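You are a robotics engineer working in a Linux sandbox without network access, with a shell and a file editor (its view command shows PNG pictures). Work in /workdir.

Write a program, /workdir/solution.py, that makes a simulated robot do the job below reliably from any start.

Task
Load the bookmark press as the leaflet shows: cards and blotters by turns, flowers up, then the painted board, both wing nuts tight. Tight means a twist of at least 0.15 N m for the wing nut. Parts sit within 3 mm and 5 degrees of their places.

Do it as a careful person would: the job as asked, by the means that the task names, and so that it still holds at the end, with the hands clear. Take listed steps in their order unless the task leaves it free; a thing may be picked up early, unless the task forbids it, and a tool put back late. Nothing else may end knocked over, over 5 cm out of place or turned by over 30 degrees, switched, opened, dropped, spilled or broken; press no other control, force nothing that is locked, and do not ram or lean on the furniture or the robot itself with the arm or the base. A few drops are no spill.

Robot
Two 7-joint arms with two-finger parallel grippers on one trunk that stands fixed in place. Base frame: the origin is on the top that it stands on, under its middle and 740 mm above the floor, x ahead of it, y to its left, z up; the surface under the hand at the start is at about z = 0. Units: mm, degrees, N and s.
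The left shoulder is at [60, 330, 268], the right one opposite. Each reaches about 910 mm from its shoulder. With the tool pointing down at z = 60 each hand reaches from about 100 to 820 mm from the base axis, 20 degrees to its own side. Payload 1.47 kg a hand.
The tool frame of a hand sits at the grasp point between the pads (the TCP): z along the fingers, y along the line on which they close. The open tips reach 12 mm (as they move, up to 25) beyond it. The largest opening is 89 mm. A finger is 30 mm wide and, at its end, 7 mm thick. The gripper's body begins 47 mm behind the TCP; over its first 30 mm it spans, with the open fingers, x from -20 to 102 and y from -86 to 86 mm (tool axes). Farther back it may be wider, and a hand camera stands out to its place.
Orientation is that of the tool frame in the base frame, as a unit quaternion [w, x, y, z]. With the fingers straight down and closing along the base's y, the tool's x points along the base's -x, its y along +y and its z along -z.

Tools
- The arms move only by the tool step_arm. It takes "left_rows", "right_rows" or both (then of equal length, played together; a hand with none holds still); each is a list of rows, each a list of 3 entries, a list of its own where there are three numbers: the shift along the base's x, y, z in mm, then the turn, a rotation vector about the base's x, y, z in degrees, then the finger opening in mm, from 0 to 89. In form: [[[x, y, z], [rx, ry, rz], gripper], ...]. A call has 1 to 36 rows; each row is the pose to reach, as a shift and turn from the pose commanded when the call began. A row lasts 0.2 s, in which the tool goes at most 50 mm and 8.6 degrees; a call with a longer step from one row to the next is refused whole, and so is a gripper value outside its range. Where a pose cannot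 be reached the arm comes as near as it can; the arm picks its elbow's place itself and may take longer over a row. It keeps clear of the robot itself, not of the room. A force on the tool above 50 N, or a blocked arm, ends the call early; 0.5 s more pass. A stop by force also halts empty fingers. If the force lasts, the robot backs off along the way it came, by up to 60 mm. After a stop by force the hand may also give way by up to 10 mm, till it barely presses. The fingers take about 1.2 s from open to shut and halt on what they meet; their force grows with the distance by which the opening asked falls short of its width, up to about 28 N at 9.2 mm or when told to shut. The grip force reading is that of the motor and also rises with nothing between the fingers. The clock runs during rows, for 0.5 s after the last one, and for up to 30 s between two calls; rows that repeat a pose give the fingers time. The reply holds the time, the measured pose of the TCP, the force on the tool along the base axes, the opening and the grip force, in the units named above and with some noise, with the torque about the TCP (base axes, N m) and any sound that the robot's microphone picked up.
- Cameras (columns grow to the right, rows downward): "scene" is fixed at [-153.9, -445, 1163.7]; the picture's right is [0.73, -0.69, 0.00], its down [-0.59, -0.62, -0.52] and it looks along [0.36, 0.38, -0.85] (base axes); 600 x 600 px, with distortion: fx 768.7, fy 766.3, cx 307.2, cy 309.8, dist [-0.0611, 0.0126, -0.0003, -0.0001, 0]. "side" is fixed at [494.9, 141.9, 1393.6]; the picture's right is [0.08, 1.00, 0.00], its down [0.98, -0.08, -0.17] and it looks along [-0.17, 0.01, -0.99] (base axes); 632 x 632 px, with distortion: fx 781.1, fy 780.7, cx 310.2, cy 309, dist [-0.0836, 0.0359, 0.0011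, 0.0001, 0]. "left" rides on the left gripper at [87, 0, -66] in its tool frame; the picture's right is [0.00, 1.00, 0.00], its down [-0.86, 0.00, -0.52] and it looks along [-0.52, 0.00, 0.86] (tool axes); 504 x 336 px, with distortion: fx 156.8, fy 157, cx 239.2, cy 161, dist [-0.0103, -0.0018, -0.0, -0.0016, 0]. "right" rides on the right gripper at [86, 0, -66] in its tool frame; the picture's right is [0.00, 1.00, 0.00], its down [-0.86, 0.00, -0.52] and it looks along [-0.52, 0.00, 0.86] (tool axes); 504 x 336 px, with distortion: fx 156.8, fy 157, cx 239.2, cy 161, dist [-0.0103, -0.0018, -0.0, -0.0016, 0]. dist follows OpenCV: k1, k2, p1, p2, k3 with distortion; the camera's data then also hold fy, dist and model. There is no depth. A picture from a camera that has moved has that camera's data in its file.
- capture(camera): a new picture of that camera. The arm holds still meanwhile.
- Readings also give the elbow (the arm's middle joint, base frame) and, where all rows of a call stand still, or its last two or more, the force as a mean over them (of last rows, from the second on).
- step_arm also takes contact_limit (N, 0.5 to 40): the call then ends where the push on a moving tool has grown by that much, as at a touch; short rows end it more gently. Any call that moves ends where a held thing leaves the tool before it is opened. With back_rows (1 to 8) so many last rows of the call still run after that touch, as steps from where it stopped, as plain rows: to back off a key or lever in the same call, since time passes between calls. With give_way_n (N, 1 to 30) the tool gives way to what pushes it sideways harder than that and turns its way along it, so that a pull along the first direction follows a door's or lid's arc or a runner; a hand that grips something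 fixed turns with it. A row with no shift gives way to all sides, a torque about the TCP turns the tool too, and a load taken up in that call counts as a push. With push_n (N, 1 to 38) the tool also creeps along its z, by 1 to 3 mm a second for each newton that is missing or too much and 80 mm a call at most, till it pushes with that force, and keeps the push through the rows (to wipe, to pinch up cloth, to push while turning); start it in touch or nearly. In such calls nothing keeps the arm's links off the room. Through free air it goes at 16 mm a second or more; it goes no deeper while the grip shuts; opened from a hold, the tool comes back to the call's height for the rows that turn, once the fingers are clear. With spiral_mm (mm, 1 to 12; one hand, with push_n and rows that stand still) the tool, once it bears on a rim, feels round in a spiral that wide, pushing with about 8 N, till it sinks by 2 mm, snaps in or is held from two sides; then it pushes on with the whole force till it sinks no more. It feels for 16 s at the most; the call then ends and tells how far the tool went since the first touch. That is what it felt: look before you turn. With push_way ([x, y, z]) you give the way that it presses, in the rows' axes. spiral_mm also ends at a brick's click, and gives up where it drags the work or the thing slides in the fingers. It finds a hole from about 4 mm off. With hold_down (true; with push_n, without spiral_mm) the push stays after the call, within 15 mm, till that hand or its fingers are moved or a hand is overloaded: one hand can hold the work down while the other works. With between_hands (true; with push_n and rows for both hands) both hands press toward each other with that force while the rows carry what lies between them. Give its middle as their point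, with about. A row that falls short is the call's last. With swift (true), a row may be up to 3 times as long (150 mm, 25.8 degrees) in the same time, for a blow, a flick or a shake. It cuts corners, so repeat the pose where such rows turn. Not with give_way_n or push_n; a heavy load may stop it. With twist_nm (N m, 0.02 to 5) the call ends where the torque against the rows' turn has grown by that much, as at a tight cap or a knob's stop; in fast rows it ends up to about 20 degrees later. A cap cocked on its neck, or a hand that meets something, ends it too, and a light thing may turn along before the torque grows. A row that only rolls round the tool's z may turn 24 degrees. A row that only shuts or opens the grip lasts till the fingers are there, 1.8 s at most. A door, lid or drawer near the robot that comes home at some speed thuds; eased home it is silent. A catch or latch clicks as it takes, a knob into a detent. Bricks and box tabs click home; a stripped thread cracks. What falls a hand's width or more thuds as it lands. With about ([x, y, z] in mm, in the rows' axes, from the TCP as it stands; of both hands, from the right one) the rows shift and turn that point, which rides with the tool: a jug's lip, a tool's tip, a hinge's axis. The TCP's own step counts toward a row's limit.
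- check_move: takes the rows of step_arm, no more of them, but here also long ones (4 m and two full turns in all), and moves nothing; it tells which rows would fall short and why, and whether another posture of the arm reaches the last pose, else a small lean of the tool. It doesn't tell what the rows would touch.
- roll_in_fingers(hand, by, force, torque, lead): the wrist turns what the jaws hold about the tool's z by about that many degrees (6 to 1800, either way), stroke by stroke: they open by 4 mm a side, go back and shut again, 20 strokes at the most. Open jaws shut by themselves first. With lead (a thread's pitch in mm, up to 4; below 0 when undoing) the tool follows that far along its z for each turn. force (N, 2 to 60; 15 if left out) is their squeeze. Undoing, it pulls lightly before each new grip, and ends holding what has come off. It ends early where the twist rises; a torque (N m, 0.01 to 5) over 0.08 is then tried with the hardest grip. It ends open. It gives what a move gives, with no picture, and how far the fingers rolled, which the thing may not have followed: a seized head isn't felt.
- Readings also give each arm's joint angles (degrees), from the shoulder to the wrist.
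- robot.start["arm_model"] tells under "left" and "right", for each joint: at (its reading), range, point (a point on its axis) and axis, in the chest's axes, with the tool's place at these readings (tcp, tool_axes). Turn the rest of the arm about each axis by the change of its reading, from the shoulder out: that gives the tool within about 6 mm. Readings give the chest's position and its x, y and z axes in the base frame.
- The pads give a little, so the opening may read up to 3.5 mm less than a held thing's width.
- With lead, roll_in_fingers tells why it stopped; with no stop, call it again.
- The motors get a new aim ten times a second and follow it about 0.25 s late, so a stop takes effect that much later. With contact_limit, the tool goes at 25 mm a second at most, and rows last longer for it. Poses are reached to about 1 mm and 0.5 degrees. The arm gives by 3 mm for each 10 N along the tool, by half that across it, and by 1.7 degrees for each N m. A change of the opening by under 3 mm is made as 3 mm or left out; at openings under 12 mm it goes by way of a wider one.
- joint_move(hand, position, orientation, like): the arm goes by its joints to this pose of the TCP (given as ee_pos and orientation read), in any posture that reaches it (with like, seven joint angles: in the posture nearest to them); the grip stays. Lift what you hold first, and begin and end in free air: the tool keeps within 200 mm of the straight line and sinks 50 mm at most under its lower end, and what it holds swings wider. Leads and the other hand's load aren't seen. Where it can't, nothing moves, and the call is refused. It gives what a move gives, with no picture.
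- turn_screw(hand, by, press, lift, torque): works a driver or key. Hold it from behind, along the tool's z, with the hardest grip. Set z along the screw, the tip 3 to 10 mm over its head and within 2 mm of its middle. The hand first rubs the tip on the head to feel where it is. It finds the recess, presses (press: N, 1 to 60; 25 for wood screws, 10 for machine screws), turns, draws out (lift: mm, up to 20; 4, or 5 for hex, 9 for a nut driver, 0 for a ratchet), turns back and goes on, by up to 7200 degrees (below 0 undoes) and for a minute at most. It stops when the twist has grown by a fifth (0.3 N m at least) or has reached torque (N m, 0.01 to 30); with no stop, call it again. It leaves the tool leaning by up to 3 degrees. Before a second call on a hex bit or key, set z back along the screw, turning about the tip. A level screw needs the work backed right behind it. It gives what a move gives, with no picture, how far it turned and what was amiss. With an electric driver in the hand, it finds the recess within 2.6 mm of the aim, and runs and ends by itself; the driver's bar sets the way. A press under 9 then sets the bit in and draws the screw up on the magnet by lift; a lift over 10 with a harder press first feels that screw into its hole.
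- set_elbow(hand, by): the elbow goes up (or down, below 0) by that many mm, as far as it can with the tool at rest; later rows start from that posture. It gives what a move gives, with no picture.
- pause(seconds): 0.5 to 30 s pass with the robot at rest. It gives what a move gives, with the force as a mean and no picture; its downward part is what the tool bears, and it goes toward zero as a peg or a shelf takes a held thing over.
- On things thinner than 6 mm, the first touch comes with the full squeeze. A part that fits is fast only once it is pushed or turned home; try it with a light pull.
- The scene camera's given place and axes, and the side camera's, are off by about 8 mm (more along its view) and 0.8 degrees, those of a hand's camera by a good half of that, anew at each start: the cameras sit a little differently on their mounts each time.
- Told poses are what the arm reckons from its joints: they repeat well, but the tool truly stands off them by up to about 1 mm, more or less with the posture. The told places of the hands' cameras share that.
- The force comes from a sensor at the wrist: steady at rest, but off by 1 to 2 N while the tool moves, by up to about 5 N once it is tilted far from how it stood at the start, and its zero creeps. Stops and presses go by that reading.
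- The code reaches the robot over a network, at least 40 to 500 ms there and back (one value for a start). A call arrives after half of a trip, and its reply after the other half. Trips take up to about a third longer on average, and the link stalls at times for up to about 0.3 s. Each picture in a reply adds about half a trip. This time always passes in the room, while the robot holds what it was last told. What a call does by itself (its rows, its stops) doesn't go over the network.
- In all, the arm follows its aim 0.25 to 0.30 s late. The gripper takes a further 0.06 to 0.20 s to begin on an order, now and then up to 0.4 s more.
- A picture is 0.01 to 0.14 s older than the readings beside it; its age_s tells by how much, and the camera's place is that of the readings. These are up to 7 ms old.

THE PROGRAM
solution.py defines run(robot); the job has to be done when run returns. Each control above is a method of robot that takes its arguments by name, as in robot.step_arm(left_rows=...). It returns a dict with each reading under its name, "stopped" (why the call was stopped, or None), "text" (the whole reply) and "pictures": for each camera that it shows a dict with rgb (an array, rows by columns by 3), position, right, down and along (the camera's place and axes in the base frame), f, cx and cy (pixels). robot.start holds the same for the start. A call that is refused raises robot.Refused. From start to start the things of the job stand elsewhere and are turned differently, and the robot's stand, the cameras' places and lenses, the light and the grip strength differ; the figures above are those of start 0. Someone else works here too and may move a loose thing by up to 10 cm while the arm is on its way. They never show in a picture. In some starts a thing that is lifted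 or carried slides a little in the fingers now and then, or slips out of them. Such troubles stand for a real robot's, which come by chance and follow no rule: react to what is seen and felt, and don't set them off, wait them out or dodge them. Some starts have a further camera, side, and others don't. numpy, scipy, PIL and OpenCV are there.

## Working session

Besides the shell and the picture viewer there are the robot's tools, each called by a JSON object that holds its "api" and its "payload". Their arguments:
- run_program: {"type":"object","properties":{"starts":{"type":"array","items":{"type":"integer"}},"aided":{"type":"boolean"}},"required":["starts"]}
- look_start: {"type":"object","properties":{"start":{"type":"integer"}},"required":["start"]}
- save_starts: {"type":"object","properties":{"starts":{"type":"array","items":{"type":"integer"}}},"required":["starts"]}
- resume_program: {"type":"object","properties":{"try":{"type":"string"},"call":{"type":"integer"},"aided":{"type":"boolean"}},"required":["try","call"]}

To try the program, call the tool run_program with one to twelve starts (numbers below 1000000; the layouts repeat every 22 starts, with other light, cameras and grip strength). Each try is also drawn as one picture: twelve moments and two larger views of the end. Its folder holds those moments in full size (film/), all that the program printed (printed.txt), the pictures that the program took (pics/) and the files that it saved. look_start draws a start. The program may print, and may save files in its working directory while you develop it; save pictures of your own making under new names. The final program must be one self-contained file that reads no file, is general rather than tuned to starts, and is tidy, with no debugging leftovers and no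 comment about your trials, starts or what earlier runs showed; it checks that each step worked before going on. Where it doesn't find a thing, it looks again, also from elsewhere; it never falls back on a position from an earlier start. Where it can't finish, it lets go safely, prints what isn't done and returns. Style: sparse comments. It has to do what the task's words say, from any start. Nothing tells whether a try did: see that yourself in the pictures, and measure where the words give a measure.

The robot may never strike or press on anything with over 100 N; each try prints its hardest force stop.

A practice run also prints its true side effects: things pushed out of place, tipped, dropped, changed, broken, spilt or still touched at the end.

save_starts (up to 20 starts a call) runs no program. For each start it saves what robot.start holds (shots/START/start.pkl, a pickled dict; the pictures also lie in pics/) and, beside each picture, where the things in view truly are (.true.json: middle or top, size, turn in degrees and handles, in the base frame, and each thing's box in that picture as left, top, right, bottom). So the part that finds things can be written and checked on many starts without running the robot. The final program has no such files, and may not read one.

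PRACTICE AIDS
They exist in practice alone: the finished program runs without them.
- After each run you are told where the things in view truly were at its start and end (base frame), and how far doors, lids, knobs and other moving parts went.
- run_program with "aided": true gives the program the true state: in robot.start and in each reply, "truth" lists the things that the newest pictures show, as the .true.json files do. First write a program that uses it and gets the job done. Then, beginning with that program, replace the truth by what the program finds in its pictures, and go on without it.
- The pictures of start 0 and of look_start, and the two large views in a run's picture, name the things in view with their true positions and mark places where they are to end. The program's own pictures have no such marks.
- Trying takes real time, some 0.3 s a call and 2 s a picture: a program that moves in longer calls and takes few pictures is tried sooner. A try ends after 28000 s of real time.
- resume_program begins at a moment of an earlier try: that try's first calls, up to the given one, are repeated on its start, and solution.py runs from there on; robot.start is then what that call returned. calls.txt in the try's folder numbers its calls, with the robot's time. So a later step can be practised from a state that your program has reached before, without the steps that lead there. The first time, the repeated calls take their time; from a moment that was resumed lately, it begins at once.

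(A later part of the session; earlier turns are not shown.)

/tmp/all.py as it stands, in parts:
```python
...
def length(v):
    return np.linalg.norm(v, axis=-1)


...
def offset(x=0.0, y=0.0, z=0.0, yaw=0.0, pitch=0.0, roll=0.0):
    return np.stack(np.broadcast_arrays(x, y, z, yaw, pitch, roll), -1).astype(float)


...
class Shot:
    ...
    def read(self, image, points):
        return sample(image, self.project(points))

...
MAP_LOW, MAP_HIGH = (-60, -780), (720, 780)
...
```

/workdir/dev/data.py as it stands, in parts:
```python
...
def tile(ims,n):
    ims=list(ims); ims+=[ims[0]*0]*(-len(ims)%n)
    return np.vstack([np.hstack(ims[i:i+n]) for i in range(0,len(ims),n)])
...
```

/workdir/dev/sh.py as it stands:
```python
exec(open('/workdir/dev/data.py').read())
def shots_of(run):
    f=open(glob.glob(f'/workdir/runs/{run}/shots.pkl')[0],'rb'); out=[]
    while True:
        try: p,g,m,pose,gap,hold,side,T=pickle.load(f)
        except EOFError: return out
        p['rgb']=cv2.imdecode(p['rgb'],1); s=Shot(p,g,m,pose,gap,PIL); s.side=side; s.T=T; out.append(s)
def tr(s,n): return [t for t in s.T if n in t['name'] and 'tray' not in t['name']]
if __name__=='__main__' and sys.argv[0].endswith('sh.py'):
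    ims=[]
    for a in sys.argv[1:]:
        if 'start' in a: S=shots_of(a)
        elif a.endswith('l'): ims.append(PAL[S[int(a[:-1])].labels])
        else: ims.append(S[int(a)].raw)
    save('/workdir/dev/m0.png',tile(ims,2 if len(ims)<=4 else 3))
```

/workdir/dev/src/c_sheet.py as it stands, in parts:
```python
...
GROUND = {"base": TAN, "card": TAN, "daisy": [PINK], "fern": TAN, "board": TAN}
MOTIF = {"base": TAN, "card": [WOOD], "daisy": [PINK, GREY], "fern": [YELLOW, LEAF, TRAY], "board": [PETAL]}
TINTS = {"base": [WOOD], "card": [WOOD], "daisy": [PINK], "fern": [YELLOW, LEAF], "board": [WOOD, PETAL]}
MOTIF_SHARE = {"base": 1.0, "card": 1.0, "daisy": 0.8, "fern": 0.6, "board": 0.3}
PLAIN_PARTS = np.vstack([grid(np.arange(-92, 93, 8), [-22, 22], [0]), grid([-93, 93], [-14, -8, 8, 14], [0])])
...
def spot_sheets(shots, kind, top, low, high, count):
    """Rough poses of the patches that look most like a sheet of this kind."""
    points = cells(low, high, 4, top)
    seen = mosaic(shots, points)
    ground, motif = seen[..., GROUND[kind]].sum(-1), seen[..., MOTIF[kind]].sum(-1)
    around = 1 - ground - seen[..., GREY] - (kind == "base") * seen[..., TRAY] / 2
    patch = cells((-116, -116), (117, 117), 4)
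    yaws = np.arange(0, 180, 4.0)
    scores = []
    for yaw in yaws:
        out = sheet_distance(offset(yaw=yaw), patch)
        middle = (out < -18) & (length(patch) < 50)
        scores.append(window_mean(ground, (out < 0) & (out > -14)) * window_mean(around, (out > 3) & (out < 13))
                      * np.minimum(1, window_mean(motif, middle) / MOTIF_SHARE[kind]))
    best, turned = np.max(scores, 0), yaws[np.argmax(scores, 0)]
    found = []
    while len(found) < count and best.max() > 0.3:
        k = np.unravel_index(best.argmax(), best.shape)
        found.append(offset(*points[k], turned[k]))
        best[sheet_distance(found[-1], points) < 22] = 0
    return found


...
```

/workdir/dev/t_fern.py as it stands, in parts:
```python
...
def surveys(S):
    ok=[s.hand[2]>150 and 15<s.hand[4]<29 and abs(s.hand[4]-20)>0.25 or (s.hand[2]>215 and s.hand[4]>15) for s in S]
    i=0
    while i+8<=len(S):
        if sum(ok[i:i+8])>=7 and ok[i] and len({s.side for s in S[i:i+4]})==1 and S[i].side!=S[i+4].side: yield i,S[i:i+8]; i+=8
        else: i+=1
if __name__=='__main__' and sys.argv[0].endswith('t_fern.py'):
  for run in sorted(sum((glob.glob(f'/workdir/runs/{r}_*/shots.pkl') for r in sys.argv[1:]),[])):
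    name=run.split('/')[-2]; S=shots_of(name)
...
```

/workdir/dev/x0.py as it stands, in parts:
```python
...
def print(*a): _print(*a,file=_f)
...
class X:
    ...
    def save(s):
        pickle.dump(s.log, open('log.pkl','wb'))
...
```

```bash
cd /workdir && sed -i 's/"fern": \[YELLOW, LEAF, TRAY\], "board": \[PETAL\]/"fern": [YELLOW, LEAF], "board": [PETAL]/; s/"fern": 0.6, "board": 0.3/"fern": 0.5, "board": 0.3/' dev/src/c_sheet.py && sed -n 5,10p dev/src/c_sheet.py && cat > dev/t_fern3.py <<'EOF'
exec(open('/workdir/dev/t_fern.py').read())
import inspect
src=inspect.getsource(spot_sheets).replace("found.append(offset(*points[k], turned[k]))","found.append(offset(*points[k], turned[k])); SC.append(best.max())")
exec(src)
kind=sys.argv[1]
for run in sorted(sum((glob.glob(f'/workdir/runs/{r}_*/shots.pkl') for r in sys.argv[2:]),[])):
    name=run.split('/')[-2]; S=shots_of(name); res=[]
    for i,shots in list(surveys(S))[:7]:
        T=[t for s in shots for t in tr(s,kind)]
        if not T: continue
        t=T[-1]
        base=[b for s in shots for b in tr(s,'base')]
        if base and np.hypot(*(np.array(t['centre'])-base[-1]['centre'])[:2])<10: continue
        SC=[]
        P=spot_sheets(shots,kind,20,MAP_LOW,MAP_HIGH,7)
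        res.append(','.join(('*' if length(p[:2]-t['centre'][:2])<30 else '')+f"{s:.2f}" for p,s in zip(P,SC)))
        for s in shots:
            for k in ('rgb','hues'): s.__dict__.pop(k,None)
    print(name,' | '.join(res),flush=True)
EOF
timeout 575 python dev/t_fern3.py fern 031 035 2>&1 | cut -c1-220
```

```text
TAN = [WOOD, YELLOW]
GROUND = {"base": TAN, "card": TAN, "daisy": [PINK], "fern": TAN, "board": TAN}
MOTIF = {"base": TAN, "card": [WOOD], "daisy": [PINK, GREY], "fern": [YELLOW, LEAF], "board": [PETAL]}
TINTS = {"base": [WOOD], "card": [WOOD], "daisy": [PINK], "fern": [YELLOW, LEAF], "board": [WOOD, PETAL]}
MOTIF_SHARE = {"base": 1.0, "card": 1.0, "daisy": 0.8, "fern": 0.5, "board": 0.3}
PLAIN_PARTS = np.vstack([grid(np.arange(-92, 93, 8), [-22, 22], [0]), grid([-93, 93], [-14, -8, 8, 14], [0])])
031_start0 *0.61 | *0.87 | *0.88 | *0.87 | *0.76 | *0.68 | *0.65
031_start1 *0.72 | *0.85 | *0.87 | *0.70
031_start10 *0.53 | *0.82 | *0.86 | *0.84 | *0.64
031_start11 *0.53,0.34 | *0.86 | *0.65
031_start13 *0.68,0.33 | *0.87
031_start16 *0.63,0.33 | *0.88 | *0.88 | *0.88 | *0.64
031_start19 *0.51 | *0.88 | *0.85 | *0.88 | *0.64
031_start21 *0.67 | *0.88 | *0.88 | *0.88 | *0.60
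031_start4 *0.53 | *0.82 | *0.85 | *0.85
031_start5 *0.69 | *0.84 | *0.84 | *0.83 | *0.74
031_start7 *0.53 | *0.83 | *0.86 | *0.84 | *0.86 | *0.87
031_start8 *0.80 | *0.86 | *0.88 | *0.87
035_start115 *0.75 | *0.86 | *0.87 | *0.79 | *0.65 | *0.63
035_start123 *0.69,0.35 | *0.87 | *0.85 | *0.70 | *0.55 | *0.67
035_start129 0.42,0.40 | *0.83 | *0.84 | *0.83 | *0.83 | *0.60 | *0.79
035_start130 *0.62,0.32 | *0.86 | *0.89 | *0.89 | *0.76 | *0.64 | *0.63
035_start131 *0.44 | *0.85 | *0.85 | *0.72 | *0.56 | *0.58 | *0.63
035_start222 *0.61 | *0.85 | *0.87 | *0.85 | *0.71 | *0.74,0.30 | *0.70
035_start229 *0.73,0.40 | *0.82,0.31 | *0.84 | *0.84,0.35
035_start231 *0.45 | *0.85 | *0.85 | *0.85 | 0.39 | *0.82 | *0.70
```

```bash
cd /workdir && for s in 222 129 229 231 123 115 130; do echo == $s; grep -n "^TROUBLE\|^STEP\|^FLIP" runs/035_start$s/out.txt | sed 's/ real.*//' | cut -c1-90 | awk '{printf "%s; ", $0} END{print ""}' | sed 's/TROUBLE //g; s/STEP /\n   STEP /g' | cut -c1-700; done
```

```text
== 222
1:
   STEP finding the press and making room for the hands; 114:
   STEP taking the painted board off the blotters; 149:
   STEP layer 1 (card); 203:
   STEP layer 2 (daisy); 224:FLIP daisy; 248:the daisy lay face down; 397:the daisy lay face down; 518:the daisy is askew in the fingers; 664:
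   STEP layer 3 (card); 722:
   STEP layer 4 (fern); 744:FLIP fern; 768:the fern lay face down; 890:the left hand did not arrive (stopped in row 11 (left hand): the held thing le; 1035:the fern lay face down; 1157:the right hand did not arrive (stopped in row 13 (right hand): the held thing; 1286:the fern is not where it was; 1568:the fern does not stay in the fingers; 1834:the fern does not stay in the fingers; 1973:the fern is not where it was; 2084:the fern is not where it was; 2231:the left hand finds no way there; 2368:the fern is not where it was; 2490:the fern is not where it was; 
== 129
1:
   STEP finding the press and making room for the hands; 108:
   STEP taking the painted board off the blotters; 145:
   STEP layer 1 (card); 196:
   STEP layer 2 (daisy); 216:FLIP daisy; 240:the daisy lay face down; 359:the left hand did not arrive (stopped in row 8 (left hand): the held thing lef; 495:the daisy did not pass from hand to hand; 641:the daisy lay face down; 762:the right hand did not arrive (stopped in row 9 (right hand): the held thing l; 907:
   STEP layer 3 (card); 969:
   STEP layer 4 (fern); 990:FLIP fern; 1014:the fern lay face down; 1132:the left hand did not arrive (stopped in row 18 (left hand): the held thing l; 1452:the fern does not stay in the fingers; 1640:the fern does not lie still; 1752:the fern is not where it was; 1883:the fern is not where it was; 1915:the left hand did not arrive (stopped in row 12 (left hand): the held thing l; 2030:the fern is not where it was; 2143:the fern is not where it was; 2283:the fern lay face down; 2398:the fern is not where it was; 2508:the fern is not where it was; 
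== 229
1:
   STEP finding the press and making room for the hands; 160:
   STEP taking the painted board off the blotters; 178:the right hand did not arrive (stopped in row 4 (right hand): the held thing l; 296:
   STEP layer 1 (card); 354:
   STEP layer 2 (daisy); 376:FLIP daisy; 380:the right hand did not arrive (stopped in row 5 (right hand): the held thing l; 526:
   STEP layer 3 (card); 594:
   STEP layer 4 (fern); 617:FLIP fern; 621:the right hand did not arrive (stopped in row 7 (right hand): the held thing l; 766:
   STEP layer 5 (card); 821:
   STEP layer 6 (board); 843:FLIP board; 847:the right hand did not arrive (stopped in row 9 (right hand): the held thing l; 996:
   STEP the first wing nut; 1039:the right hand did not arrive (stopped in row 18 (right hand): the held thing; 1287:
   STEP the second wing nut; 
== 231
1:
   STEP finding the press and making room for the hands; 113:
   STEP taking the painted board off the blotters; 149:
   STEP layer 1 (card); 201:
   STEP layer 2 (daisy); 221:FLIP daisy; 245:the daisy lay face down; 371:the left hand did not arrive (stopped in row 3 (left hand): the held thing lef; 521:the daisy lay face down; 650:the right hand did not arrive (stopped in row 9 (right hand): the held thing l; 797:
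   STEP layer 3 (card); 834:the left hand did not arrive (stopped in row 9 (left hand): the held thing lef; 1080:
   STEP layer 4 (fern); 1103:FLIP fern; 1127:the fern lay face down; 1252:the left hand did not arrive (stopped in row 7 (left hand): the held thing le; 1371:the fern is not where it was; 1498:the right hand did not arrive (stopped in row 17 (right hand): the held thing; 1622:the fern is not where it was; 1741:the fern is not where it was; 1929:the fern lay face down; 2046:the fern is not where it was; 2161:the fern is not where it was; 2307:
   STEP layer 5 (card); 2365:
   STEP layer 6 (board); 2385:FLIP board; 2409:the board lay face down; 2532:the board slipped out; 2647:the board is not where it was; 2761:the left hand did not arrive (stopped in row 4 (left hand): the held thing le; 2834:no board is to be seen; 2927:the right hand did not arrive (stopped in row 8 (right hand): the held thing ; 3010:no board is to be seen; 3125:the board lay face down; 3267:
   STEP the first wing nut; 3456:
   STEP the second wing nut; 3572:the right hand finds no way there; 3682:the left hand finds no way there; 3789:the left hand finds no way there; 3897:the left hand finds no way there; 4005:the left hand finds no way there; 4112:the left hand finds no way there; 4220:the left hand finds no way there; 4326:the left hand finds no way there; 4440:the left hand finds no way there; 4548:the left hand finds no way there; 4665:the left hand finds no way there; 4773:the left hand finds no way there; 
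== 123
1:
   STEP finding the press and making room for the hands; 105:
   STEP taking the painted board off the blotters; 141:
   STEP layer 1 (card); 193:
   STEP layer 2 (daisy); 215:FLIP daisy; 239:the daisy lay face down; 383:the daisy lay face down; 522:
   STEP layer 3 (card); 578:
   STEP layer 4 (fern); 600:FLIP fern; 624:the fern lay face down; 768:the fern lay face down; 876:the fern is not where it was; 1016:
   STEP layer 5 (card); 1074:
   STEP layer 6 (board); 1094:FLIP board; 1098:the right hand did not arrive (stopped in row 12 (right hand): the held thing; 1239:
   STEP the first wing nut; 1285:the right hand did not arrive (stopped in row 11 (right hand): the held thing; 1411:the right hand did not arrive (stopped in row 14 (right hand): the held thing; 1658:
   STEP the second wing nut; 1768:the right hand did not arrive (stopped in row 3 (right hand): the held thing ; 
== 115
1:
   STEP finding the press and making room for the hands; 166:
   STEP taking the painted board off the blotters; 192:
   STEP layer 1 (card); 245:
   STEP layer 2 (daisy); 267:FLIP daisy; 291:the daisy lay face down; 441:the daisy lay face down; 785:
   STEP layer 3 (card); 843:
   STEP layer 4 (fern); 865:FLIP fern; 889:the fern lay face down; 1033:the fern lay face down; 1207:the fern is not where it was; 1349:
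   STEP layer 5 (card); 1403:
   STEP layer 6 (board); 1424:FLIP board; 1448:the board lay face down; 1572:the board lay face down; 1712:
   STEP the first wing nut; 1880:
   STEP the second wing nut; 
== 130
1:
   STEP finding the press and making room for the hands; 106:
   STEP taking the painted board off the blotters; 142:
   STEP layer 1 (card); 274:the card does not go over the bolts; 309:the right hand finds no way there; 451:
   STEP layer 2 (daisy); 472:FLIP daisy; 496:the daisy lay face down; 642:the daisy lay face down; 785:
   STEP layer 3 (card); 842:
   STEP layer 4 (fern); 864:FLIP fern; 888:the fern lay face down; 1031:the fern lay face down; 1143:the fern is not where it was; 1279:
   STEP layer 5 (card); 1329:the card is askew in the fingers; 1472:
   STEP layer 6 (board); 1495:FLIP board; 1519:the board lay face down; 1642:the board lay face down; 1784:
   STEP the first wing nut; 1977:
   STEP the second wing nut; 
```

```bash
cd /workdir && sed -n 142,312p runs/035_start130/out.txt | grep -v "^  elbow\|^  raised\|^shot\|^  joints" | cut -c1-190 | head -130
```

```text
STEP layer 1 (card) real 137
  r 182.4 [ 279.4 65.2 110.7 -165.75 -0.06 0.45] 88.5 [0.1, 0.2, 0.0] -0.01   
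  r 183.8 [277.9 19.3 130.1 174.38 0.1 -0.23] 88.5 [0.0, 0.2, -0.1] -0.01   
fit base 2 [288.66 62.07 14.79 14.23 -0.13 -0.03] 0.9 0.99 1.0
bolts [42 42] [41 42]
press right 0 [288.66 62.07 14. 14.23 0. 0. ]  ('T', [289.0, 62.0, 25.0], 15.0, 0)
  r 185.8 [ 292.3 63.3 79.7 -165.75 -0.13 0.1 ] 88.5 [0.0, 0.3, 0.1] -0.01   
  r 188.4 [ 292.7 63. 34.6 -165.75 -0.13 0.1 ] 88.5 [0.0, 0.2, 0.1] 0.0 {'contact_limit': 3}  
sight [ 0.23 0.62 -0.42 0.06 0.02 0.02] 0.92
  r 192.1 [270.9 305.5 110.4 112.02 0.03 -0.16] 88.5 [0.2, 0.1, -0.1] -0.01   
  r 196.5 [ 279.9 311.4 110.4 -114.24 0.1 0.06] 88.5 [0.1, 0.0, -0.1] -0.01   
  r 200.6 [287.8 317.9 110.7 12.17 0.08 0.35] 88.5 [0.0, 0.2, -0.2] -0.01   
fit card 2 [222.81 297.57 22.1 92.45 0.12 -1.39] 0.9 1.0 1.0
sheet [222.81 297.57 22.1 92.45 0.12 -1.39] ('T', [223.0, 298.0, 20.0], -87.0, 0)
  r 207.4 [ 322.5 293. 107.6 -142.44 -0.14 -0.29] 65.7 [-0.1, 0.1, 0.0] 0.0   
  r 213.0 [223.8 273.5 80.2 92.43 -0.07 -0.41] 65.7 [-0.2, 0.1, -0.1] 0.0   
grasp [-24. -0.31 12.8 -0. -0. 1.39] [0. 0. 0.01 0.18 0.22 0.23 0.2 0.02 0.1 0. 0. 0. 0.22 0.24 0.23 0.21 0. 0.05]
fit card 1 [223.12 297.87 22.09 92.33 0.12 -1.39] 0.88 1.0 1.0
  r 216.1 [223.2 273.5 34.5 92.43 -0.07 -0.41] 65.7 [-0.1, 0.4, 0.1] 0.0 {'contact_limit': 4}  
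  r 217.8 [223.6 273.3 35. 92.43 -0.24 0.08] 56.1 [0.0, -0.1, 0.4] -0.01   
  r 219.0 [223.3 273.3 59.3 92.43 -0. 0.16] 56.1 [-0.3, -0.1, -0.5] 0.0   
  r 222.9 [ 312. 67.5 82.6 -165.75 -0.36 0.07] 56.1 [-0.2, -0.2, -0.2] -0.01   
held [ 18.81 0.45 -12.39 -0.29 -0.22 -0.01] 0.97
  r 224.0 [ 307.1 67.2 76.7 -165.3 0.08 0.24] 56.1 [0.1, -0.2, 0.0] 0.0   
  r 226.4 [ 307.1 66.6 67.8 -165.18 -0.1 -0.13] 56.1 [-0.3, 0.0, 0.0] -0.01 {'contact_limit': 3} stopped in row 9 (right hand): touch 
held [ 30.75 -0.13 -21.06 -0.27 -4.34 0. ] 0.43
threaded [0. 0.] 7 True [11.56 -0.34 -8.21 0.26 -4.44 -0.12] ('T', [283.0, 61.0, 53.0], 15.0, 0) ('T', [289.0, 62.0, 25.0], 15.0, 0)
  r 228.3 [ 306.8 66.6 85.5 -165.75 0.34 0.04] 56.1 [-0.1, -0.2, -0.2] -0.01   
held [ 15.91 0.3 -11.93 -0.25 -0.56 -0. ] 0.93
  r 229.4 [ 304.3 65.4 75.8 -165.75 0.88 0.34] 56.1 [-0.1, 0.0, 0.0] 0.0   
  r 231.7 [ 304.2 65.4 67.8 -165.63 0.54 0.3 ] 56.1 [-0.4, 0.0, 0.6] 0.0 {'contact_limit': 3} stopped in row 9 (right hand): touch 
held [ 27.88 -0.12 -14.76 -0.21 -0.73 0.03] 0.8
threaded [-0.37 0.34] 7 True [11.62 -0.01 -2.23 -0.14 -0.19 0.32] ('T', [281.0, 60.0, 53.0], 14.0, 0) ('T', [289.0, 62.0, 25.0], 15.0, 0)
  r 233.6 [ 303.8 65.5 84.7 -165.75 0.73 -0.26] 56.1 [-0.3, 0.0, -0.2] -0.01   
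held [ 14.19 0.2 -11.23 -0.15 -1.5 -0. ] 0.93
  r 234.7 [ 300.9 65.4 75.6 -165.64 1.86 -0.11] 56.1 [0.0, 0.0, 0.0] 0.0   
  r 236.7 [ 301.6 65.9 69. -165.64 1.51 -0.04] 56.1 [-0.3, 0.0, 0.0] 0.0 {'contact_limit': 3} stopped in row 7 (right hand): touch 
held [ 26.22 -0.13 -13.95 -0.23 -0.71 0.03] 0.8
threaded [ 0.06 -0.7 ] 7 True [12.12 -1.23 -0.64 -0.16 0.8 -0.02] ('T', [278.0, 60.0, 54.0], 14.0, 1) ('T', [289.0, 62.0, 25.0], 15.0, 0)
  r 238.6 [ 301.8 65.8 84.8 -165.64 1.51 -0.04] 56.1 [-0.1, -0.1, -0.1] 0.0   
held [ 13.93 0.02 -11.38 -0.21 -1.72 0. ] 0.93
  r 239.7 [ 301.4 63.7 76.1 -165.05 1.95 0.14] 56.1 [-0.2, 0.0, 0.2] 0.0   
  r 242.0 [ 301.6 64. 68.1 -165.05 1.49 0.08] 56.1 [-0.2, -0.3, 0.1] 0.0 {'contact_limit': 3} stopped in row 8 (right hand): touch 
held [ 25.97 0.06 -13. -0.14 -1.52 0.02] 0.8
threaded [0.53 0.69] 7 True [12.37 1.09 -0.58 0.51 -0.03 0.1 ] ('T', [278.0, 58.0, 53.0], 15.0, 0) ('T', [289.0, 62.0, 25.0], 15.0, 0)
  r 243.9 [ 301.4 63.4 85.1 -165.52 2.2 -0.07] 56.1 [-0.1, 0.0, -0.1] -0.01   
held [ 13.9 -0.06 -10.84 -0.17 -2.63 0.01] 0.93
  r 245.0 [ 301.6 65.3 75.8 -165.64 3.04 -0.31] 56.1 [0.0, -0.2, 0.3] 0.01   
  r 247.1 [ 302.1 64.8 68.6 -165.53 2.57 -0.25] 56.1 [-0.2, -0.1, -0.2] 0.0 {'contact_limit': 3} stopped in row 7 (right hand): touch 
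held [ 25.93 -0.16 -12.83 -0.11 -2.23 0.02] 0.8
threaded [-0.98 -0.17] 7 True [11.4 -0.07 -0.38 0.08 0.34 -0.23] ('T', [279.0, 59.0, 54.0], 15.0, 1) ('T', [289.0, 62.0, 25.0], 15.0, 0)
  r 249.0 [ 302.6 65.3 84.2 -165.52 3. 0.03] 56.1 [-0.4, -0.3, -0.4] -0.01   
held [ 15.48 -0.27 -11.45 -0.09 -2.24 0. ] 0.68
  r 250.1 [ 301.8 65.4 76.3 -165.85 2.83 0.47] 56.1 [-0.4, 0.0, 0.0] -0.01   
  r 252.3 [ 302.3 65.5 67.3 -165.86 2.4 0.18] 56.1 [-0.4, 0.0, 0.5] 0.0 {'contact_limit': 3} stopped in row 8 (right hand): touch 
held [ 27.55 0.04 -13.48 -0.24 -2.45 0.03] 0.4
threaded [ 0.94 -0.6 ] 7 True [12.66 -0.55 -2.32 -0.39 -0.04 0.21] ('T', [279.0, 60.0, 53.0], 14.0, 0) ('T', [289.0, 62.0, 25.0], 15.0, 0)
  r 254.3 [ 302.3 64.8 85.1 -165.4 2.4 0.19] 56.1 [-0.3, -0.1, -0.3] 0.0   
held [ 14.89 0.07 -12.59 -0.17 -2.34 0.01] 0.64
  r 255.4 [ 303. 63.6 77.1 -165.4 2.4 0.19] 56.1 [-0.2, 0.0, 0.1] -0.01   
  r 257.9 [ 302.7 64.7 67.1 -165.4 2.51 0.21] 56.1 [-0.3, 0.0, 0.4] 0.0 {'contact_limit': 3} stopped in row 9 (right hand): touch 
held [ 26.85 -0.12 -12.91 -0.16 -2.48 0.03] 0.4
threaded [-0.32 1.18] 7 True [11.77 0.38 -1.98 0.13 0.03 0.23] ('T', [280.0, 59.0, 53.0], 15.0, 0) ('T', [289.0, 62.0, 25.0], 15.0, 0)
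  r 259.8 [ 303.1 63.2 86.3 -165.42 2.26 -0.52] 56.1 [-0.2, -0.2, -0.3] -0.01   
held [ 15. 0.02 -12.58 -0.21 -2.42 0.01] 0.64
  r 260.9 [ 303.6 66. 77.2 -165.53 2.44 -0.15] 56.1 [-0.1, 0.0, 0.1] 0.0   
  r 263.4 [ 303.1 65.7 67.2 -165.53 2.56 -0.14] 56.1 [-0.3, -0.2, 0.1] -0.01 {'contact_limit': 3} stopped in row 10 (right hand): touch 
held [ 26.91 -0.38 -13.12 -0.15 -2.46 0.03] 0.4
threaded [-0.61 -1.17] 7 True [11.17 -0.89 -2.11 0.04 0.09 -0.12] ('T', [280.0, 60.0, 53.0], 15.0, 0) ('T', [289.0, 62.0, 25.0], 15.0, 0)
  r 265.3 [ 303.5 66.3 86. -165.64 2.44 -0.15] 56.1 [-0.3, 0.0, -0.1] -0.01   
held [ 15.65 -0.08 -12.33 -0.07 -2.42 0. ] 0.68
  r 266.4 [ 302. 64.8 77.1 -165.53 2.56 -0.14] 56.1 [-0.2, -0.2, -0.1] 0.0   
  r 268.8 [ 301.7 64.8 67.3 -165.53 2.56 -0.14] 56.1 [-0.2, -0.1, 0.5] -0.01 {'contact_limit': 3} stopped in row 9 (right hand): touch 
held [ 27.66 -0.05 -13.48 -0.15 -2.58 0.03] 0.4
threaded [1.33 0.48] 7 True [13.49 -0.03 -2.4 0.04 -0.02 -0.11] ('T', [279.0, 59.0, 53.0], 15.0, 0) ('T', [289.0, 62.0, 25.0], 15.0, 0)
  r 270.7 [ 302.9 64. 85.6 -165.97 2.28 0.28] 56.1 [-0.1, 0.0, -0.3] -0.01   
held [ 14.81 -0.13 -11.73 -0.18 -2.45 0.01] 0.68
  r 271.8 [ 303.7 64. 75.9 -165.97 2.28 0.28] 56.1 [-0.3, -0.1, 0.0] 0.0   
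  r 274.2 [ 304.4 64.4 67. -165.97 2.5 0.31] 56.1 [-0.2, -0.2, 0.0] 0.0 {'contact_limit': 3} stopped in row 9 (right hand): touch 
held [ 26.78 -0.25 -12.86 -0.18 -2.47 0.03] 0.4
threaded [-1.39 0.57] 7 True [10.13 0.72 -2.02 -0.45 0.04 0.33] ('T', [281.0, 59.0, 53.0], 14.0, 0) ('T', [289.0, 62.0, 25.0], 15.0, 0)
  r 276.2 [ 303.6 64.3 85.7 -165.52 2.07 0.03] 56.1 [-0.3, -0.2, -0.4] 0.0   
held [ 14.78 0.19 -10.63 -0.11 -3.33 0. ] 0.93
  r 277.4 [ 301. 66.5 75.7 -165.53 2.8 -0.22] 56.1 [-0.3, -0.1, 0.0] 0.01   
  r 279.7 [ 300.9 66.5 67.2 -165.53 2.57 -0.25] 56.1 [-0.4, -0.3, 0.7] 0.02 {'contact_limit': 3} stopped in row 9 (right hand): touch 
held [ 26.81 -0.17 -12.94 -0.17 -2.51 0.03] 0.4
threaded [ 0.67 -1.43] 7 True [13.01 -2.02 -1.93 0.03 0.06 -0.23] ('T', [278.0, 61.0, 53.0], 15.0, 0) ('T', [289.0, 62.0, 25.0], 15.0, 0)
  r 281.7 [ 300.9 66.3 84.4 -165.5 4.02 0.17] 56.1 [-0.2, -0.1, -0.4] 0.0   
held [ 15.46 0.18 -12.33 -0.16 -2.66 0.01] 0.6
  r 282.8 [ 302.9 63.6 77.2 -165.52 2.76 0.12] 56.1 [-0.5, -0.3, 0.0] 0.0   
  r 285.2 [ 303. 63.5 66.8 -165.52 2.76 0.12] 56.1 [-0.3, -0.2, 0.2] 0.0 {'contact_limit': 3} stopped in row 9 (right hand): touch 
held [ 27.47 0.05 -12.77 -0.09 -2.8 0.03] 0.4
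threaded [0.5 1.58] 7 True [12.33 1.71 -2.27 0.1 -0.04 0.15] ('T', [280.0, 58.0, 53.0], 15.0, 0) ('T', [289.0, 62.0, 25.0], 15.0, 0)
  r 287.2 [ 303.2 63.6 85.8 -165.52 2.87 0.13] 56.1 [-0.3, -0.1, -0.4] 0.0   
TROUBLE the card does not go over the bolts
  r 288.4 [ 303.2 63.9 86.7 -165.52 2.87 0.13] 56.1 [-0.3, -0.2, -0.3] 0.0   
  check (row 15: the arm would meet the other arm; short by 22.0 mm and 0.0 degrees; another postu
  check (row 17: the arm would meet the other arm; short by 20.0 mm and 0.0 degrees; another postu
  check (row 18: the arm would meet the other arm; short by 22.0 mm and 0.0 degrees; another postu
  check (row 20: the arm would meet the other arm; short by 25.0 mm and 0.0 degrees; another postu
  r 293.1 [263.5 176.2 85.7 -32.54 2.89 -0.72] 56.1 [-0.4, -0.2, -0.3] 0.0   
  r 297.4 [222.4 283. 59.6 92.63 3.12 -1.55] 56.1 [-0.2, -0.2, -0.5] 0.0   
  r 301.4 [283.4 123.4 204.2 -17.73 1.72 -0.85] 56.1 [-0.3, -0.1, -0.3] 0.0   
  r 305.2 [ 345.1 -45.4 330.4 -134.87 0.15 -0.06] 56.1 [-0.3, -0.2, -0.3] -0.01   
unwind right [ -3.3 -20.6 40.1 115.3 13.5 80.8 -12.3]
  check (row 19: the arm would meet the other arm; short by 7.0 mm and 0.0 degrees; another postur
  check (row 20: the arm would meet the other arm; short by 7.0 mm and 0.0 degrees; another postur
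  check (row 22: the arm would meet the other arm; short by 8.0 mm and 0.0 degrees; another postur
  check (row 23: the arm would meet the other arm; short by 7.0 mm and 0.0 degrees; another postur
  r 311.1 [282.8 124.8 203.9 -17.73 1.4 -0.68] 56.1 [-0.3, -0.2, -0.1] 0.0   
  r 314.9 [222. 283.7 60.8 92.33 2.38 -1.17] 56.1 [-0.1, 0.1, -0.1] 0.0   
  r 319.2 [282.9 123.9 203.8 -17.73 1.29 -0.66] 56.1 [-0.4, -0.1, -0.3] 0.0   
  r 323.1 [ 344.7 -45.8 330.4 -135.08 -0.19 0.17] 56.1 [-0.7, 0.2, -0.3] 0.01   
unwind right [ 5.7 -18.2 33.4 115.2 9.8 80.4 -8.9]
  check (row 19: the arm would meet the other arm; short by 7.0 mm and 0.0 degrees; another postur
  check (row 20: the arm would meet the other arm; short by 7.0 mm and 0.0 degrees; another postur
  check (row 22: the arm would meet the other arm; short by 7.0 mm and 0.0 degrees; another postur
  check (row 23: the arm would meet the other arm; short by 7.0 mm and 0.0 degrees; another postur
  r 328.8 [282.6 124.2 203.3 -17.5 1.4 -0.68] 56.1 [-0.4, -0.2, -0.2] 0.0   
  r 332.8 [222.9 283.6 60. 92.32 2.86 -1.32] 56.1 [-0.4, 0.0, -0.1] 0.01   
  r 336.7 [283.2 124. 203.4 -17.61 1.27 -0.78] 56.1 [-0.3, 0.2, 0.0] 0.0   
  r 340.6 [ 345.1 -44.8 330.2 -135.08 -0.24 0.27] 56.1 [-0.6, 0.3, -0.1] 0.0   
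unwind right [ 4.6 -18.2 34.4 115. 10. 80.4 -8.9]
TROUBLE the right hand finds no way there
  r 343.4 [ 345.2 -44.8 329.8 -134.97 -0.15 0.06] 56.1 [-0.4, 0.0, -0.1] 0.0   
  r 349.0 [ 598. -310.1 42.2 104.95 2.7 -0.05] 56.1 [-0.5, -0.1, -0.2] 0.01   
```

```bash
cd /workdir && grep -n "^press" runs/035_start231/out.txt | cut -c1-130 | awk 'NR%3==1'; sed -n 3545,3575p runs/035_start231/out.txt | cut -c1-200
```

```text
69:press left 0 [241.33 170.79 14. 93.62 0. 0. ] [-5.74 6.38 -0.73 -0.25 0.95 0.64] ('T', [242.0, 171.0, 25.0], -86.0, 0)
160:press left 0 [241.42 171.17 14. 93.6 0. 0. ]  ('T', [242.0, 171.0, 25.0], -86.0, 0)
343:press left 1 [240.8 171.07 18. 93.74 0. 0. ]  ('T', [242.0, 171.0, 25.0], -86.0, 0)
471:press left 1 [240.83 171.14 18. 93.75 0. 0. ]  ('T', [242.0, 171.0, 25.0], -86.0, 0)
621:press right 1 [241.39 170.51 18. 93.83 0. 0. ]  ('T', [242.0, 171.0, 25.0], -86.0, 0)
752:press left 1 [240.49 171.24 18. 93.72 0. 0. ]  ('T', [242.0, 171.0, 25.0], -86.0, 0)
910:press left 2 [240.81 169.49 20.5 93.69 0. 0. ]  ('T', [242.0, 170.0, 25.0], -86.0, 0)
1022:press right 2 [241.28 170.06 20.5 93.69 0. 0. ]  ('T', [242.0, 170.0, 25.0], -86.0, 0)
1224:press left 3 [240.3 169.09 24.5 93.94 0. 0. ]  ('T', [241.0, 169.0, 25.0], -86.0, 0)
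1349:press left 3 [240.21 169.01 24.5 93.91 0. 0. ]  ('T', [241.0, 169.0, 25.0], -86.0, 0)
1468:press right 3 [240.55 168.61 24.5 94. 0. 0. ]  ('T', [241.0, 169.0, 25.0], -86.0, 0)
1601:press left 3 [240.41 169.11 24.5 93.94 0. 0. ]  ('T', [241.0, 169.0, 25.0], -86.0, 0)
1719:press right 3 [240.74 169.18 24.5 94.02 0. 0. ]  ('T', [241.0, 169.0, 25.0], -86.0, 0)
1846:press right 3 [240.41 169.03 24.5 94.03 0. 0. ]  ('T', [241.0, 169.0, 25.0], -86.0, 0)
2024:press left 3 [240.21 169.02 24.5 93.94 0. 0. ]  ('T', [241.0, 169.0, 25.0], -86.0, 0)
2140:press right 3 [240.56 169.06 24.5 94.02 0. 0. ]  ('T', [241.0, 169.0, 25.0], -86.0, 0)
2261:press left 3 [239.94 169.2 24.5 93.94 0. 0. ]  ('T', [241.0, 169.0, 25.0], -86.0, 0)
2478:press left 5 [239.77 169.2 31. 93.92 0. 0. ]  ('T', [241.0, 169.0, 25.0], -86.0, 0)
2634:press right 5 [240.15 168.25 31. 93.98 0. 0. ]  ('T', [241.0, 168.0, 25.0], -86.0, 0)
2817:press left 5 [239.75 169.03 31. 93.98 0. 0. ]  ('T', [241.0, 168.0, 25.0], -86.0, 0)
3061:press left 5 [239.75 169.42 31. 93.97 0. 0. ]  ('T', [241.0, 168.0, 25.0], -86.0, 0)
3222:press left 5 [239.77 169.43 31. 93.89 0. 0. ]  ('T', [241.0, 168.0, 25.0], -86.0, 0)
3624:press left 6 [223.39 167.23 43. 104.3 0. 0. ]  ('T', [224.0, 167.0, 25.0], -76.0, 0)
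3768:press left 6 [223.09 167.18 43. 104.25 0. 0. ]  ('T', [224.0, 167.0, 25.0], -76.0, 0)
3952:press left 6 [223.25 167.25 43. 104.3 0. 0. ]  ('T', [224.0, 167.0, 25.0], -76.0, 0)
4091:press left 6 [223.15 167.26 43. 104.27 0. 0. ]  ('T', [224.0, 167.0, 25.0], -76.0, 0)
4273:press left 6 [223.27 167.32 43. 104.29 0. 0. ]  ('T', [224.0, 167.0, 25.0], -76.0, 0)
4420:press left 6 [223.3 167.34 43. 104.27 0. 0. ]  ('T', [224.0, 167.0, 25.0], -76.0, 0)
4604:press left 6 [223.32 167.36 43. 104.29 0. 0. ]  ('T', [224.0, 167.0, 25.0], -76.0, 0)
4752:press left 6 [223.31 167.2 43. 104.25 0. 0. ]  ('T', [224.0, 167.0, 25.0], -76.0, 0)
  r 4346.5 [ 543.4 -144.5 50.1 75.38 -29.2 -0.31] 35.9 [0.5, 0.0, 0.3] 0.06   
  elbow [ 2.3 21.1 14.1 127.3 51.4 25.9 73.8] 0.5994584796471827
lay [ 550. -120. 0. 75. 0. 0.] 1.2066528899281663 1.2066528899281663
  r 4348.4 [ 544.4 -139. 35.2 75.38 -29.2 -0.31] 35.9 [0.5, -0.1, 0.4] 0.07 {'contact_limit': 3}  
  r 4350.4 [ 544.6 -139. 29.3 75.38 -29.2 -0.31] 35.9 [0.6, 0.1, 0.3] 0.06 {'contact_limit': 3}  
  r 4351.5 [ 544.6 -139.1 29.3 75.06 -29.29 0.29] 48.1 [0.5, 0.1, 0.5] 0.05   
  r 4352.9 [ 544.1 -139.3 59. 75.11 -29.15 0.09] 48.1 [0.4, 0.0, 0.2] 0.05   
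  r 4354.4 [ 544.5 -139.3 58.9 75.13 -29.24 0.02] 88.8 [0.4, 0.0, 0.2] 0.05   
  r 4357.4 [517.2 -52. 75.2 100.23 -0.07 -0.09] 88.8 [-0.1, -0.2, 0.0] 0.03   
  elbow [ 26.3 23.7 5.3 112.6 -3.1 43.7 113.2] 0.1503182919811934
shot 538
  r 4361.3 [499. -84.4 75.6 179.77 0.11 0.11] 88.8 [0.3, -0.4, 0.6] 0.03   
  elbow [ 14.5 19.3 15.3 120.1 -7.7 41.5 34.9] 1.327133501984349
shot 539
  r 4363.4 [ 499.3 -156.4 75.5 179.89 -0.11 0.11] 88.8 [0.1, -0.2, 0.2] 0.02   
  elbow [ 8.5 14.3 13.2 127. -5.1 39.3 25.4] 0.6137627488753878
shot 540
nut right [ 550. -120. 7.] [ 547.54 -123.99 0. 164.52 0. 0. ] [ 547.54 -123.99 9. ] 0.2 0.0 ('T', [548.0, -124.0, 10.0], 164.0, 0)
  r 4368.3 [ 547.7 -122.9 58.8 -105.6 -0.16 0.02] 50.0 [0.1, -0.6, 0.6] 0.03   
  elbow [ 1.5 26.7 22.9 113.7 -15.3 42.6 -40.8] 4.2441285389694485
  r 4370.5 [ 547.5 -123.7 30.7 -105.6 -0.23 0.11] 50.0 [0.2, -0.3, 0.4] 0.03 {'contact_limit': 3}  
  r 4371.8 [ 547.5 -123.7 30.9 -105.6 -0.23 0.11] 35.9 [-0.1, -0.3, 0.7] 0.03   
  r 4373.2 [ 547.5 -123.7 30.8 -105.6 -0.23 0.11] 50.0 [0.1, -0.3, 0.3] 0.03   
  r 4376.3 [ 547.5 -124.5 34.3 164.49 -0.23 0.03] 50.0 [0.1, -0.5, 0.3] 0.03   
  r 4378.8 [ 547.4 -124.1 34.3 164.6 -0.23 0.03] 2.7 [0.1, -0.5, 0.4] 0.03   
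taken [ -0.13 -0.43 -34.3 0. -0. 0. ] ('T', [547.0, -124.0, 10.0], 165.0, 0)
  r 4380.2 [ 546.8 -123.5 64.4 164.6 -0.23 0.03] 2.7 [0.3, -0.4, 0.2] 0.03   
TROUBLE the right hand finds no way there
  r 4381.5 [ 546.9 -123.5 64.3 164.6 -0.23 0.03] 2.7 [0.3, -0.4, 0.1] 0.03   
  r 4383.8 [ 550.2 -119.7 70.5 135.23 -0.04 -0.11] 2.7 [-0.1, -0.5, 0.0] 0.04   
  elbow [ 22.6 23.9 0.7 113.1 -0.4 42.9 68.3] 0.09785027771442856
```

```bash
cd /workdir && sed -n 3380,3457p runs/035_start231/out.txt | grep -v "^  elbow\|^  raised\|^shot\|^  joints" | cut -c1-200; grep -n "^shot" runs/035_start130/out.txt | awk -F: '$1>175 && $1<215'
```

```text
  r 4090.4 [245.7 87.5 82.4 150.09 -0.22 0.06] 45.9 [0.1, -0.6, 0.5] 0.02   
  r 4093.0 [245.2 87. 82.2 -29.66 0.17 0.19] 45.9 [0.3, -0.5, 0.4] 0.02   
  r 4094.0 [245. 87.1 82.1 -29.91 0.25 0.05] 45.9 [0.2, -0.5, 0.2] 0.02   
  r 4096.5 [245.1 87.7 82.5 -30.02 0.19 -0.17] 2.7 [1.2, 1.5, 2.6] 0.01   
  r 4101.1 [244.9 87. 82. 150.34 0.16 -0.28] 3.2 [-0.6, 1.3, 10.0] 0.05 {'push_n': 10, 'twist_nm': 0.08}  
stroke 2 [-0.01 0.1 -0.14] ('T', [245.0, 87.0, 57.0], 150.0, 0) ('T', [240.0, 169.0, 37.0], -87.0, 0)
  r 4102.7 [244.5 85.8 81.6 149.84 0.16 -0.28] 45.9 [0.4, -0.6, 0.3] 0.03   
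  r 4105.4 [244.3 86.1 81.5 -29.8 -0. 0. ] 45.9 [0.2, -0.6, 0.3] 0.03   
  r 4106.3 [244.4 86.4 82.8 -30.02 -0. 0. ] 45.9 [0.1, -0.6, 0.4] 0.02   
  r 4108.0 [244.4 86.5 82.8 -30.02 -0. 0. ] 2.7 [0.4, -0.2, 0.4] 0.02   
  r 4111.8 [245.1 86.6 82.6 150.09 -0.06 -0.22] 2.7 [-1.7, -3.5, 10.6] 0.04 {'push_n': 10, 'twist_nm': 0.08}  
stroke 3 [-0.01 0.1 -0.23] ('T', [245.0, 87.0, 56.0], -30.0, 0) ('T', [240.0, 169.0, 37.0], -87.0, 0)
  r 4113.4 [245.1 86.6 82.5 150.09 -0.06 -0.22] 45.9 [0.2, -0.5, 0.3] 0.03   
  r 4115.9 [244.6 86.8 82.9 -30.02 0.22 -0.06] 45.9 [0.2, -0.5, 0.2] 0.03   
  r 4116.9 [244.8 86.8 81.3 -30.27 0.22 -0.06] 45.9 [0.3, -0.5, 0.4] 0.02   
  r 4118.6 [244.7 86.8 81.2 -30.27 0.22 -0.06] 2.7 [0.3, -0.5, 0.4] 0.0   
  r 4123.2 [245.5 86.9 80.5 150.2 0.11 -0.03] 3.2 [-1.5, -3.6, 10.3] 0.04 {'push_n': 10, 'twist_nm': 0.08}  
stroke 4 [ 0.01 0.12 -0.3 ] ('T', [245.0, 87.0, 56.0], 150.0, 0) ('T', [240.0, 169.0, 37.0], -87.0, 0)
  r 4124.7 [245.5 86.6 80.6 150.2 0.11 -0.03] 45.9 [0.2, -0.5, 0.3] 0.02   
  r 4127.3 [244.6 86.9 80.5 -29.91 -0.25 -0.05] 45.9 [0.3, -0.4, 0.6] 0.02   
  r 4128.3 [244.7 87.1 81.6 -30.13 -0.36 -0.02] 45.9 [0.3, -0.5, 0.3] 0.02   
  r 4130.0 [244.7 87.1 81.5 -30.16 -0.36 -0.02] 2.7 [0.2, -0.5, 0.5] 0.0   
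  r 4134.6 [245.6 86.8 80.8 150.2 0.08 -0.14] 3.2 [-0.9, -2.9, 8.4] 0.04 {'push_n': 10, 'twist_nm': 0.08}  
stroke 5 [ 0.03 0.12 -0.3 ] ('T', [245.0, 87.0, 55.0], -30.0, 0) ('T', [240.0, 169.0, 37.0], -87.0, 0)
  r 4136.1 [244.6 87.1 80.8 150.2 0.08 -0.14] 45.9 [0.2, -0.5, 0.4] 0.02   
  r 4138.6 [245.1 87. 81. -29.91 -0.22 0.06] 45.9 [0.2, -0.3, 0.4] 0.01   
  r 4139.6 [245.2 87.1 81.2 -30.13 -0.22 0.06] 45.9 [0.1, -0.5, 0.5] 0.02   
  r 4141.4 [245.2 87.1 81.1 -30.27 -0.22 0.06] 2.7 [0.1, -0.5, 0.5] 0.0   
  r 4145.9 [245.2 87.5 80.3 150.09 0.19 -0.17] 2.7 [-1.1, -3.7, 10.3] 0.0 {'push_n': 10, 'twist_nm': 0.08}  
stroke 6 [ 0.03 0.16 -0.3 ] ('T', [245.0, 88.0, 55.0], 150.0, 0) ('T', [240.0, 170.0, 37.0], -87.0, 0)
  r 4147.5 [244.8 87.1 80.6 150.09 0.19 -0.17] 45.9 [0.3, -0.5, 0.4] 0.02   
  r 4150.0 [244.8 87.4 81. -29.91 0.14 0.08] 45.9 [0.1, -0.5, 0.3] 0.02   
  r 4151.0 [244.9 87.3 81. -30.27 0.14 0.08] 45.9 [0.1, -0.5, 0.2] 0.02   
  r 4152.7 [244.8 87.3 81. -30.27 0.14 0.08] 2.7 [0.0, -0.4, 0.4] 0.0   
  r 4156.5 [245.4 87. 80.3 150.09 0.13 -0.39] 3.2 [-1.5, -3.2, 10.5] 0.05 {'push_n': 10, 'twist_nm': 0.08}  
stroke 7 [ 0.05 0.17 -0.3 ] ('T', [245.0, 87.0, 54.0], -30.0, 0) ('T', [240.0, 169.0, 37.0], -87.0, 0)
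  r 4158.0 [245.4 86.6 80.7 150.09 0.13 -0.39] 45.9 [0.3, -0.6, 0.3] 0.02   
  r 4160.6 [245.1 87. 81.1 -29.55 0.25 0.05] 45.9 [0.2, -0.7, 0.3] 0.01   
  r 4161.6 [245. 87.1 80.1 -29.91 0.22 -0.06] 45.9 [0.2, -0.5, 0.3] 0.02   
  r 4163.3 [244.9 87.1 80.1 -29.91 0.25 0.05] 2.7 [-0.1, -0.4, 0.5] 0.0   
  r 4167.9 [245.6 86.9 79.4 150.09 0.16 -0.28] 3.2 [-1.4, -3.1, 10.3] 0.04 {'push_n': 10, 'twist_nm': 0.08}  
stroke 8 [ 0.07 0.18 -0.3 ] ('T', [245.0, 87.0, 54.0], 150.0, 0) ('T', [240.0, 169.0, 37.0], -87.0, 0)
  r 4169.5 [245.5 86.6 79.7 150.09 0.16 -0.28] 45.9 [0.3, -0.6, 0.5] 0.02   
  r 4172.1 [245.8 87.4 79.7 -29.66 0.14 0.08] 45.9 [0.5, -0.5, 0.7] 0.01   
  r 4173.0 [245.7 87.1 79.5 -30.02 0.22 -0.06] 45.9 [0.2, -0.6, 0.4] 0.02   
  r 4174.7 [245.7 87.1 79.4 -30.02 0.22 -0.06] 2.7 [0.1, -0.9, 0.5] 0.02   
  r 4179.3 [245.3 87.2 78.5 150.09 0.07 -0.61] 3.2 [0.0, -2.3, 9.4] 0.05 {'push_n': 10, 'twist_nm': 0.08}  
stroke 9 [ 0.07 0.2 -0.3 ] ('T', [245.0, 88.0, 53.0], -30.0, 0) ('T', [241.0, 170.0, 37.0], -87.0, 0)
  r 4180.9 [245.2 87.1 77.7 150.09 0.08 -0.14] 45.9 [0.4, -0.6, 0.3] 0.02   
  r 4183.4 [245. 87. 78.2 -30.13 -0.14 -0.08] 45.9 [0.2, -0.6, 0.4] 0.02   
  r 4184.4 [245.2 87.2 78.1 -30.13 -0.14 -0.08] 45.9 [0.3, -0.7, 0.5] 0.01   
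  r 4186.1 [245. 87.2 79.2 -30.13 -0.14 -0.08] 2.7 [0.2, -0.7, 0.5] 0.01   
  r 4190.7 [245.4 86.9 78.3 149.87 -0.01 -0.47] 2.7 [0.4, -1.8, 8.8] 0.01 {'push_n': 10, 'twist_nm': 0.08}  
stroke 10 [ 0.08 0.2 -0.3 ] ('T', [245.0, 87.0, 53.0], 150.0, 0) ('T', [241.0, 170.0, 37.0], -87.0, 0)
  r 4192.2 [245.3 87. 77.4 149.87 -0. 0. ] 45.9 [0.2, -0.4, 0.4] 0.02   
  r 4194.8 [245.4 87.2 77.5 -30.02 -0.22 0.06] 45.9 [0.3, -0.4, 0.4] 0.01   
  r 4195.7 [245.3 87.3 77.7 -30.16 -0.22 0.06] 45.9 [0.2, -0.6, 0.4] 0.02   
  r 4197.5 [245.3 87.3 77.6 -30.16 -0.22 0.06] 2.7 [0.1, -0.6, 0.4] 0.03   
  r 4201.7 [245.4 87.7 76.8 150.2 0.05 -0.25] 3.2 [-0.4, -2.6, 11.1] 0.06 {'push_n': 10, 'twist_nm': 0.08}  
stroke 11 [ 0.09 0.24 -0.3 ] ('T', [245.0, 88.0, 52.0], -30.0, 0) ('T', [241.0, 170.0, 37.0], -87.0, 0)
  r 4203.2 [244.9 86.8 76.5 150.09 0.05 -0.25] 45.9 [0.3, -0.6, 0.5] 0.02   
  r 4205.9 [245.2 86.5 76.5 -29.91 0.11 -0.03] 45.9 [0.2, -0.6, 0.5] 0.02   
  r 4206.9 [245.8 87.7 77.6 -30.13 0.14 0.08] 45.9 [0.3, -0.5, 0.4] 0.03   
  r 4208.7 [245.9 87.7 77.4 -30.13 0.14 0.08] 3.2 [0.3, -0.6, 0.4] 0.05   
  r 4210.2 [244.9 86.5 77.2 -46.41 -0.02 0.26] 2.7 [-0.5, -1.3, 1.4] 0.02 {'push_n': 10, 'twist_nm': 0.08} stopped in row 5 (right hand): the torque grew by the amount asked 
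stroke 12 [ 0.09 0.24 -0.3 ] ('T', [245.0, 87.0, 52.0], -46.0, 0) ('T', [221.0, 166.0, 37.0], -73.0, 0)
  r 4211.8 [245.2 86.7 77.1 -46.52 0.17 0.68] 3.2 [-2.6, -3.3, 16.0] 0.05 {'push_n': 16}  
  r 4213.9 [245.1 86.7 76.3 -54.25 0.42 1.33] 3.2 [-2.1, -3.5, 31.9] 0.27 {'push_n': 34}  
tighten 0.24826375834758704 ('T', [245.0, 87.0, 52.0], -54.0, 0) ('T', [221.0, 166.0, 37.0], -74.0, 0)
  r 4216.1 [245.2 87. 76.3 -62. 0.51 1.3 ] 3.2 [-1.9, -6.0, 35.6] 0.3 {'push_n': 34}  
tighten 0.27826375834758704 ('T', [245.0, 88.0, 52.0], -61.0, 0) ('T', [222.0, 167.0, 37.0], -74.0, 0)
  r 4218.3 [245.4 87.2 76.3 -70.04 0.76 1.29] 3.2 [-1.0, -2.0, 32.4] 0.29 {'push_n': 34}  
tighten 0.26826375834758703 ('T', [245.0, 88.0, 52.0], -69.0, 0) ('T', [223.0, 167.0, 37.0], -75.0, 0)
  r 4220.7 [245.8 87.2 76.3 -70.46 0.13 0.19] 3.2 [-0.3, -2.2, 3.2] 0.17 {'push_n': 2}  
  r 4222.4 [245.8 87.6 75.1 -71.04 0.13 0.19] 45.9 [0.4, -0.5, 0.4] 0.03   
  r 4223.6 [245.6 87.3 105.8 -71.03 0.2 0.28] 45.9 [0.4, -0.3, 0.3] 0.02   
STEP the second wing nut real 3244
  r 4225.2 [245.7 87.3 105.6 -71.03 0.2 0.28] 88.8 [0.3, -0.6, 0.3] 0.02   
178:shot 32
182:shot 33
186:shot 34
190:shot 35
194:shot 36
198:shot 37
202:shot 38
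206:shot 39
210:shot 40
214:shot 41
```

```bash
cd /workdir && cat > /tmp/v.py <<'EOF'
exec(open('/workdir/dev/sh.py').read())
S=shots_of('035_start130')
ims=[cv2.resize(S[k].raw[0:260,120:360],None,fx=2,fy=2,interpolation=cv2.INTER_CUBIC) for k in (31,32,33,34)]
save('/workdir/dev/m0.png',tile(ims,4))
EOF
python /tmp/v.py; sed -n 168,184p runs/035_start130/out.txt | cut -c1-150
```

```text
  r 213.0 [223.8 273.5 80.2 92.43 -0.07 -0.41] 65.7 [-0.2, 0.1, -0.1] 0.0   
  elbow [ 72.2 38.9 3.5 86.7 -3.1 54.2 164.3] -0.07895235648106791
grasp [-24. -0.31 12.8 -0. -0. 1.39] [0. 0. 0.01 0.18 0.22 0.23 0.2 0.02 0.1 0. 0. 0. 0.22 0.24 0.23 0.21 0. 0.05]
shot 31
fit card 1 [223.12 297.87 22.09 92.33 0.12 -1.39] 0.88 1.0 1.0
  r 216.1 [223.2 273.5 34.5 92.43 -0.07 -0.41] 65.7 [-0.1, 0.4, 0.1] 0.0 {'contact_limit': 4}  
  r 217.8 [223.6 273.3 35. 92.43 -0.24 0.08] 56.1 [0.0, -0.1, 0.4] -0.01   
  r 219.0 [223.3 273.3 59.3 92.43 -0. 0.16] 56.1 [-0.3, -0.1, -0.5] 0.0   
  r 222.9 [ 312. 67.5 82.6 -165.75 -0.36 0.07] 56.1 [-0.2, -0.2, -0.2] -0.01   
  elbow [ 39.8 13.5 18. 127. -6.1 40.6 47.7] 0.817459622201568
shot 32
held [ 18.81 0.45 -12.39 -0.29 -0.22 -0.01] 0.97
  r 224.0 [ 307.1 67.2 76.7 -165.3 0.08 0.24] 56.1 [0.1, -0.2, 0.0] 0.0   
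  r 226.4 [ 307.1 66.6 67.8 -165.18 -0.1 -0.13] 56.1 [-0.3, 0.0, 0.0] -0.01 {'contact_limit': 3} stopped in row 9 (right hand): touch 
shot 33
held [ 30.75 -0.13 -21.06 -0.27 -4.34 0. ] 0.43
threaded [0. 0.] 7 True [11.56 -0.34 -8.21 0.26 -4.44 -0.12] ('T', [283.0, 61.0, 53.0], 15.0, 0) ('T', [289.0, 62.0, 25.0], 15.0, 0)
```

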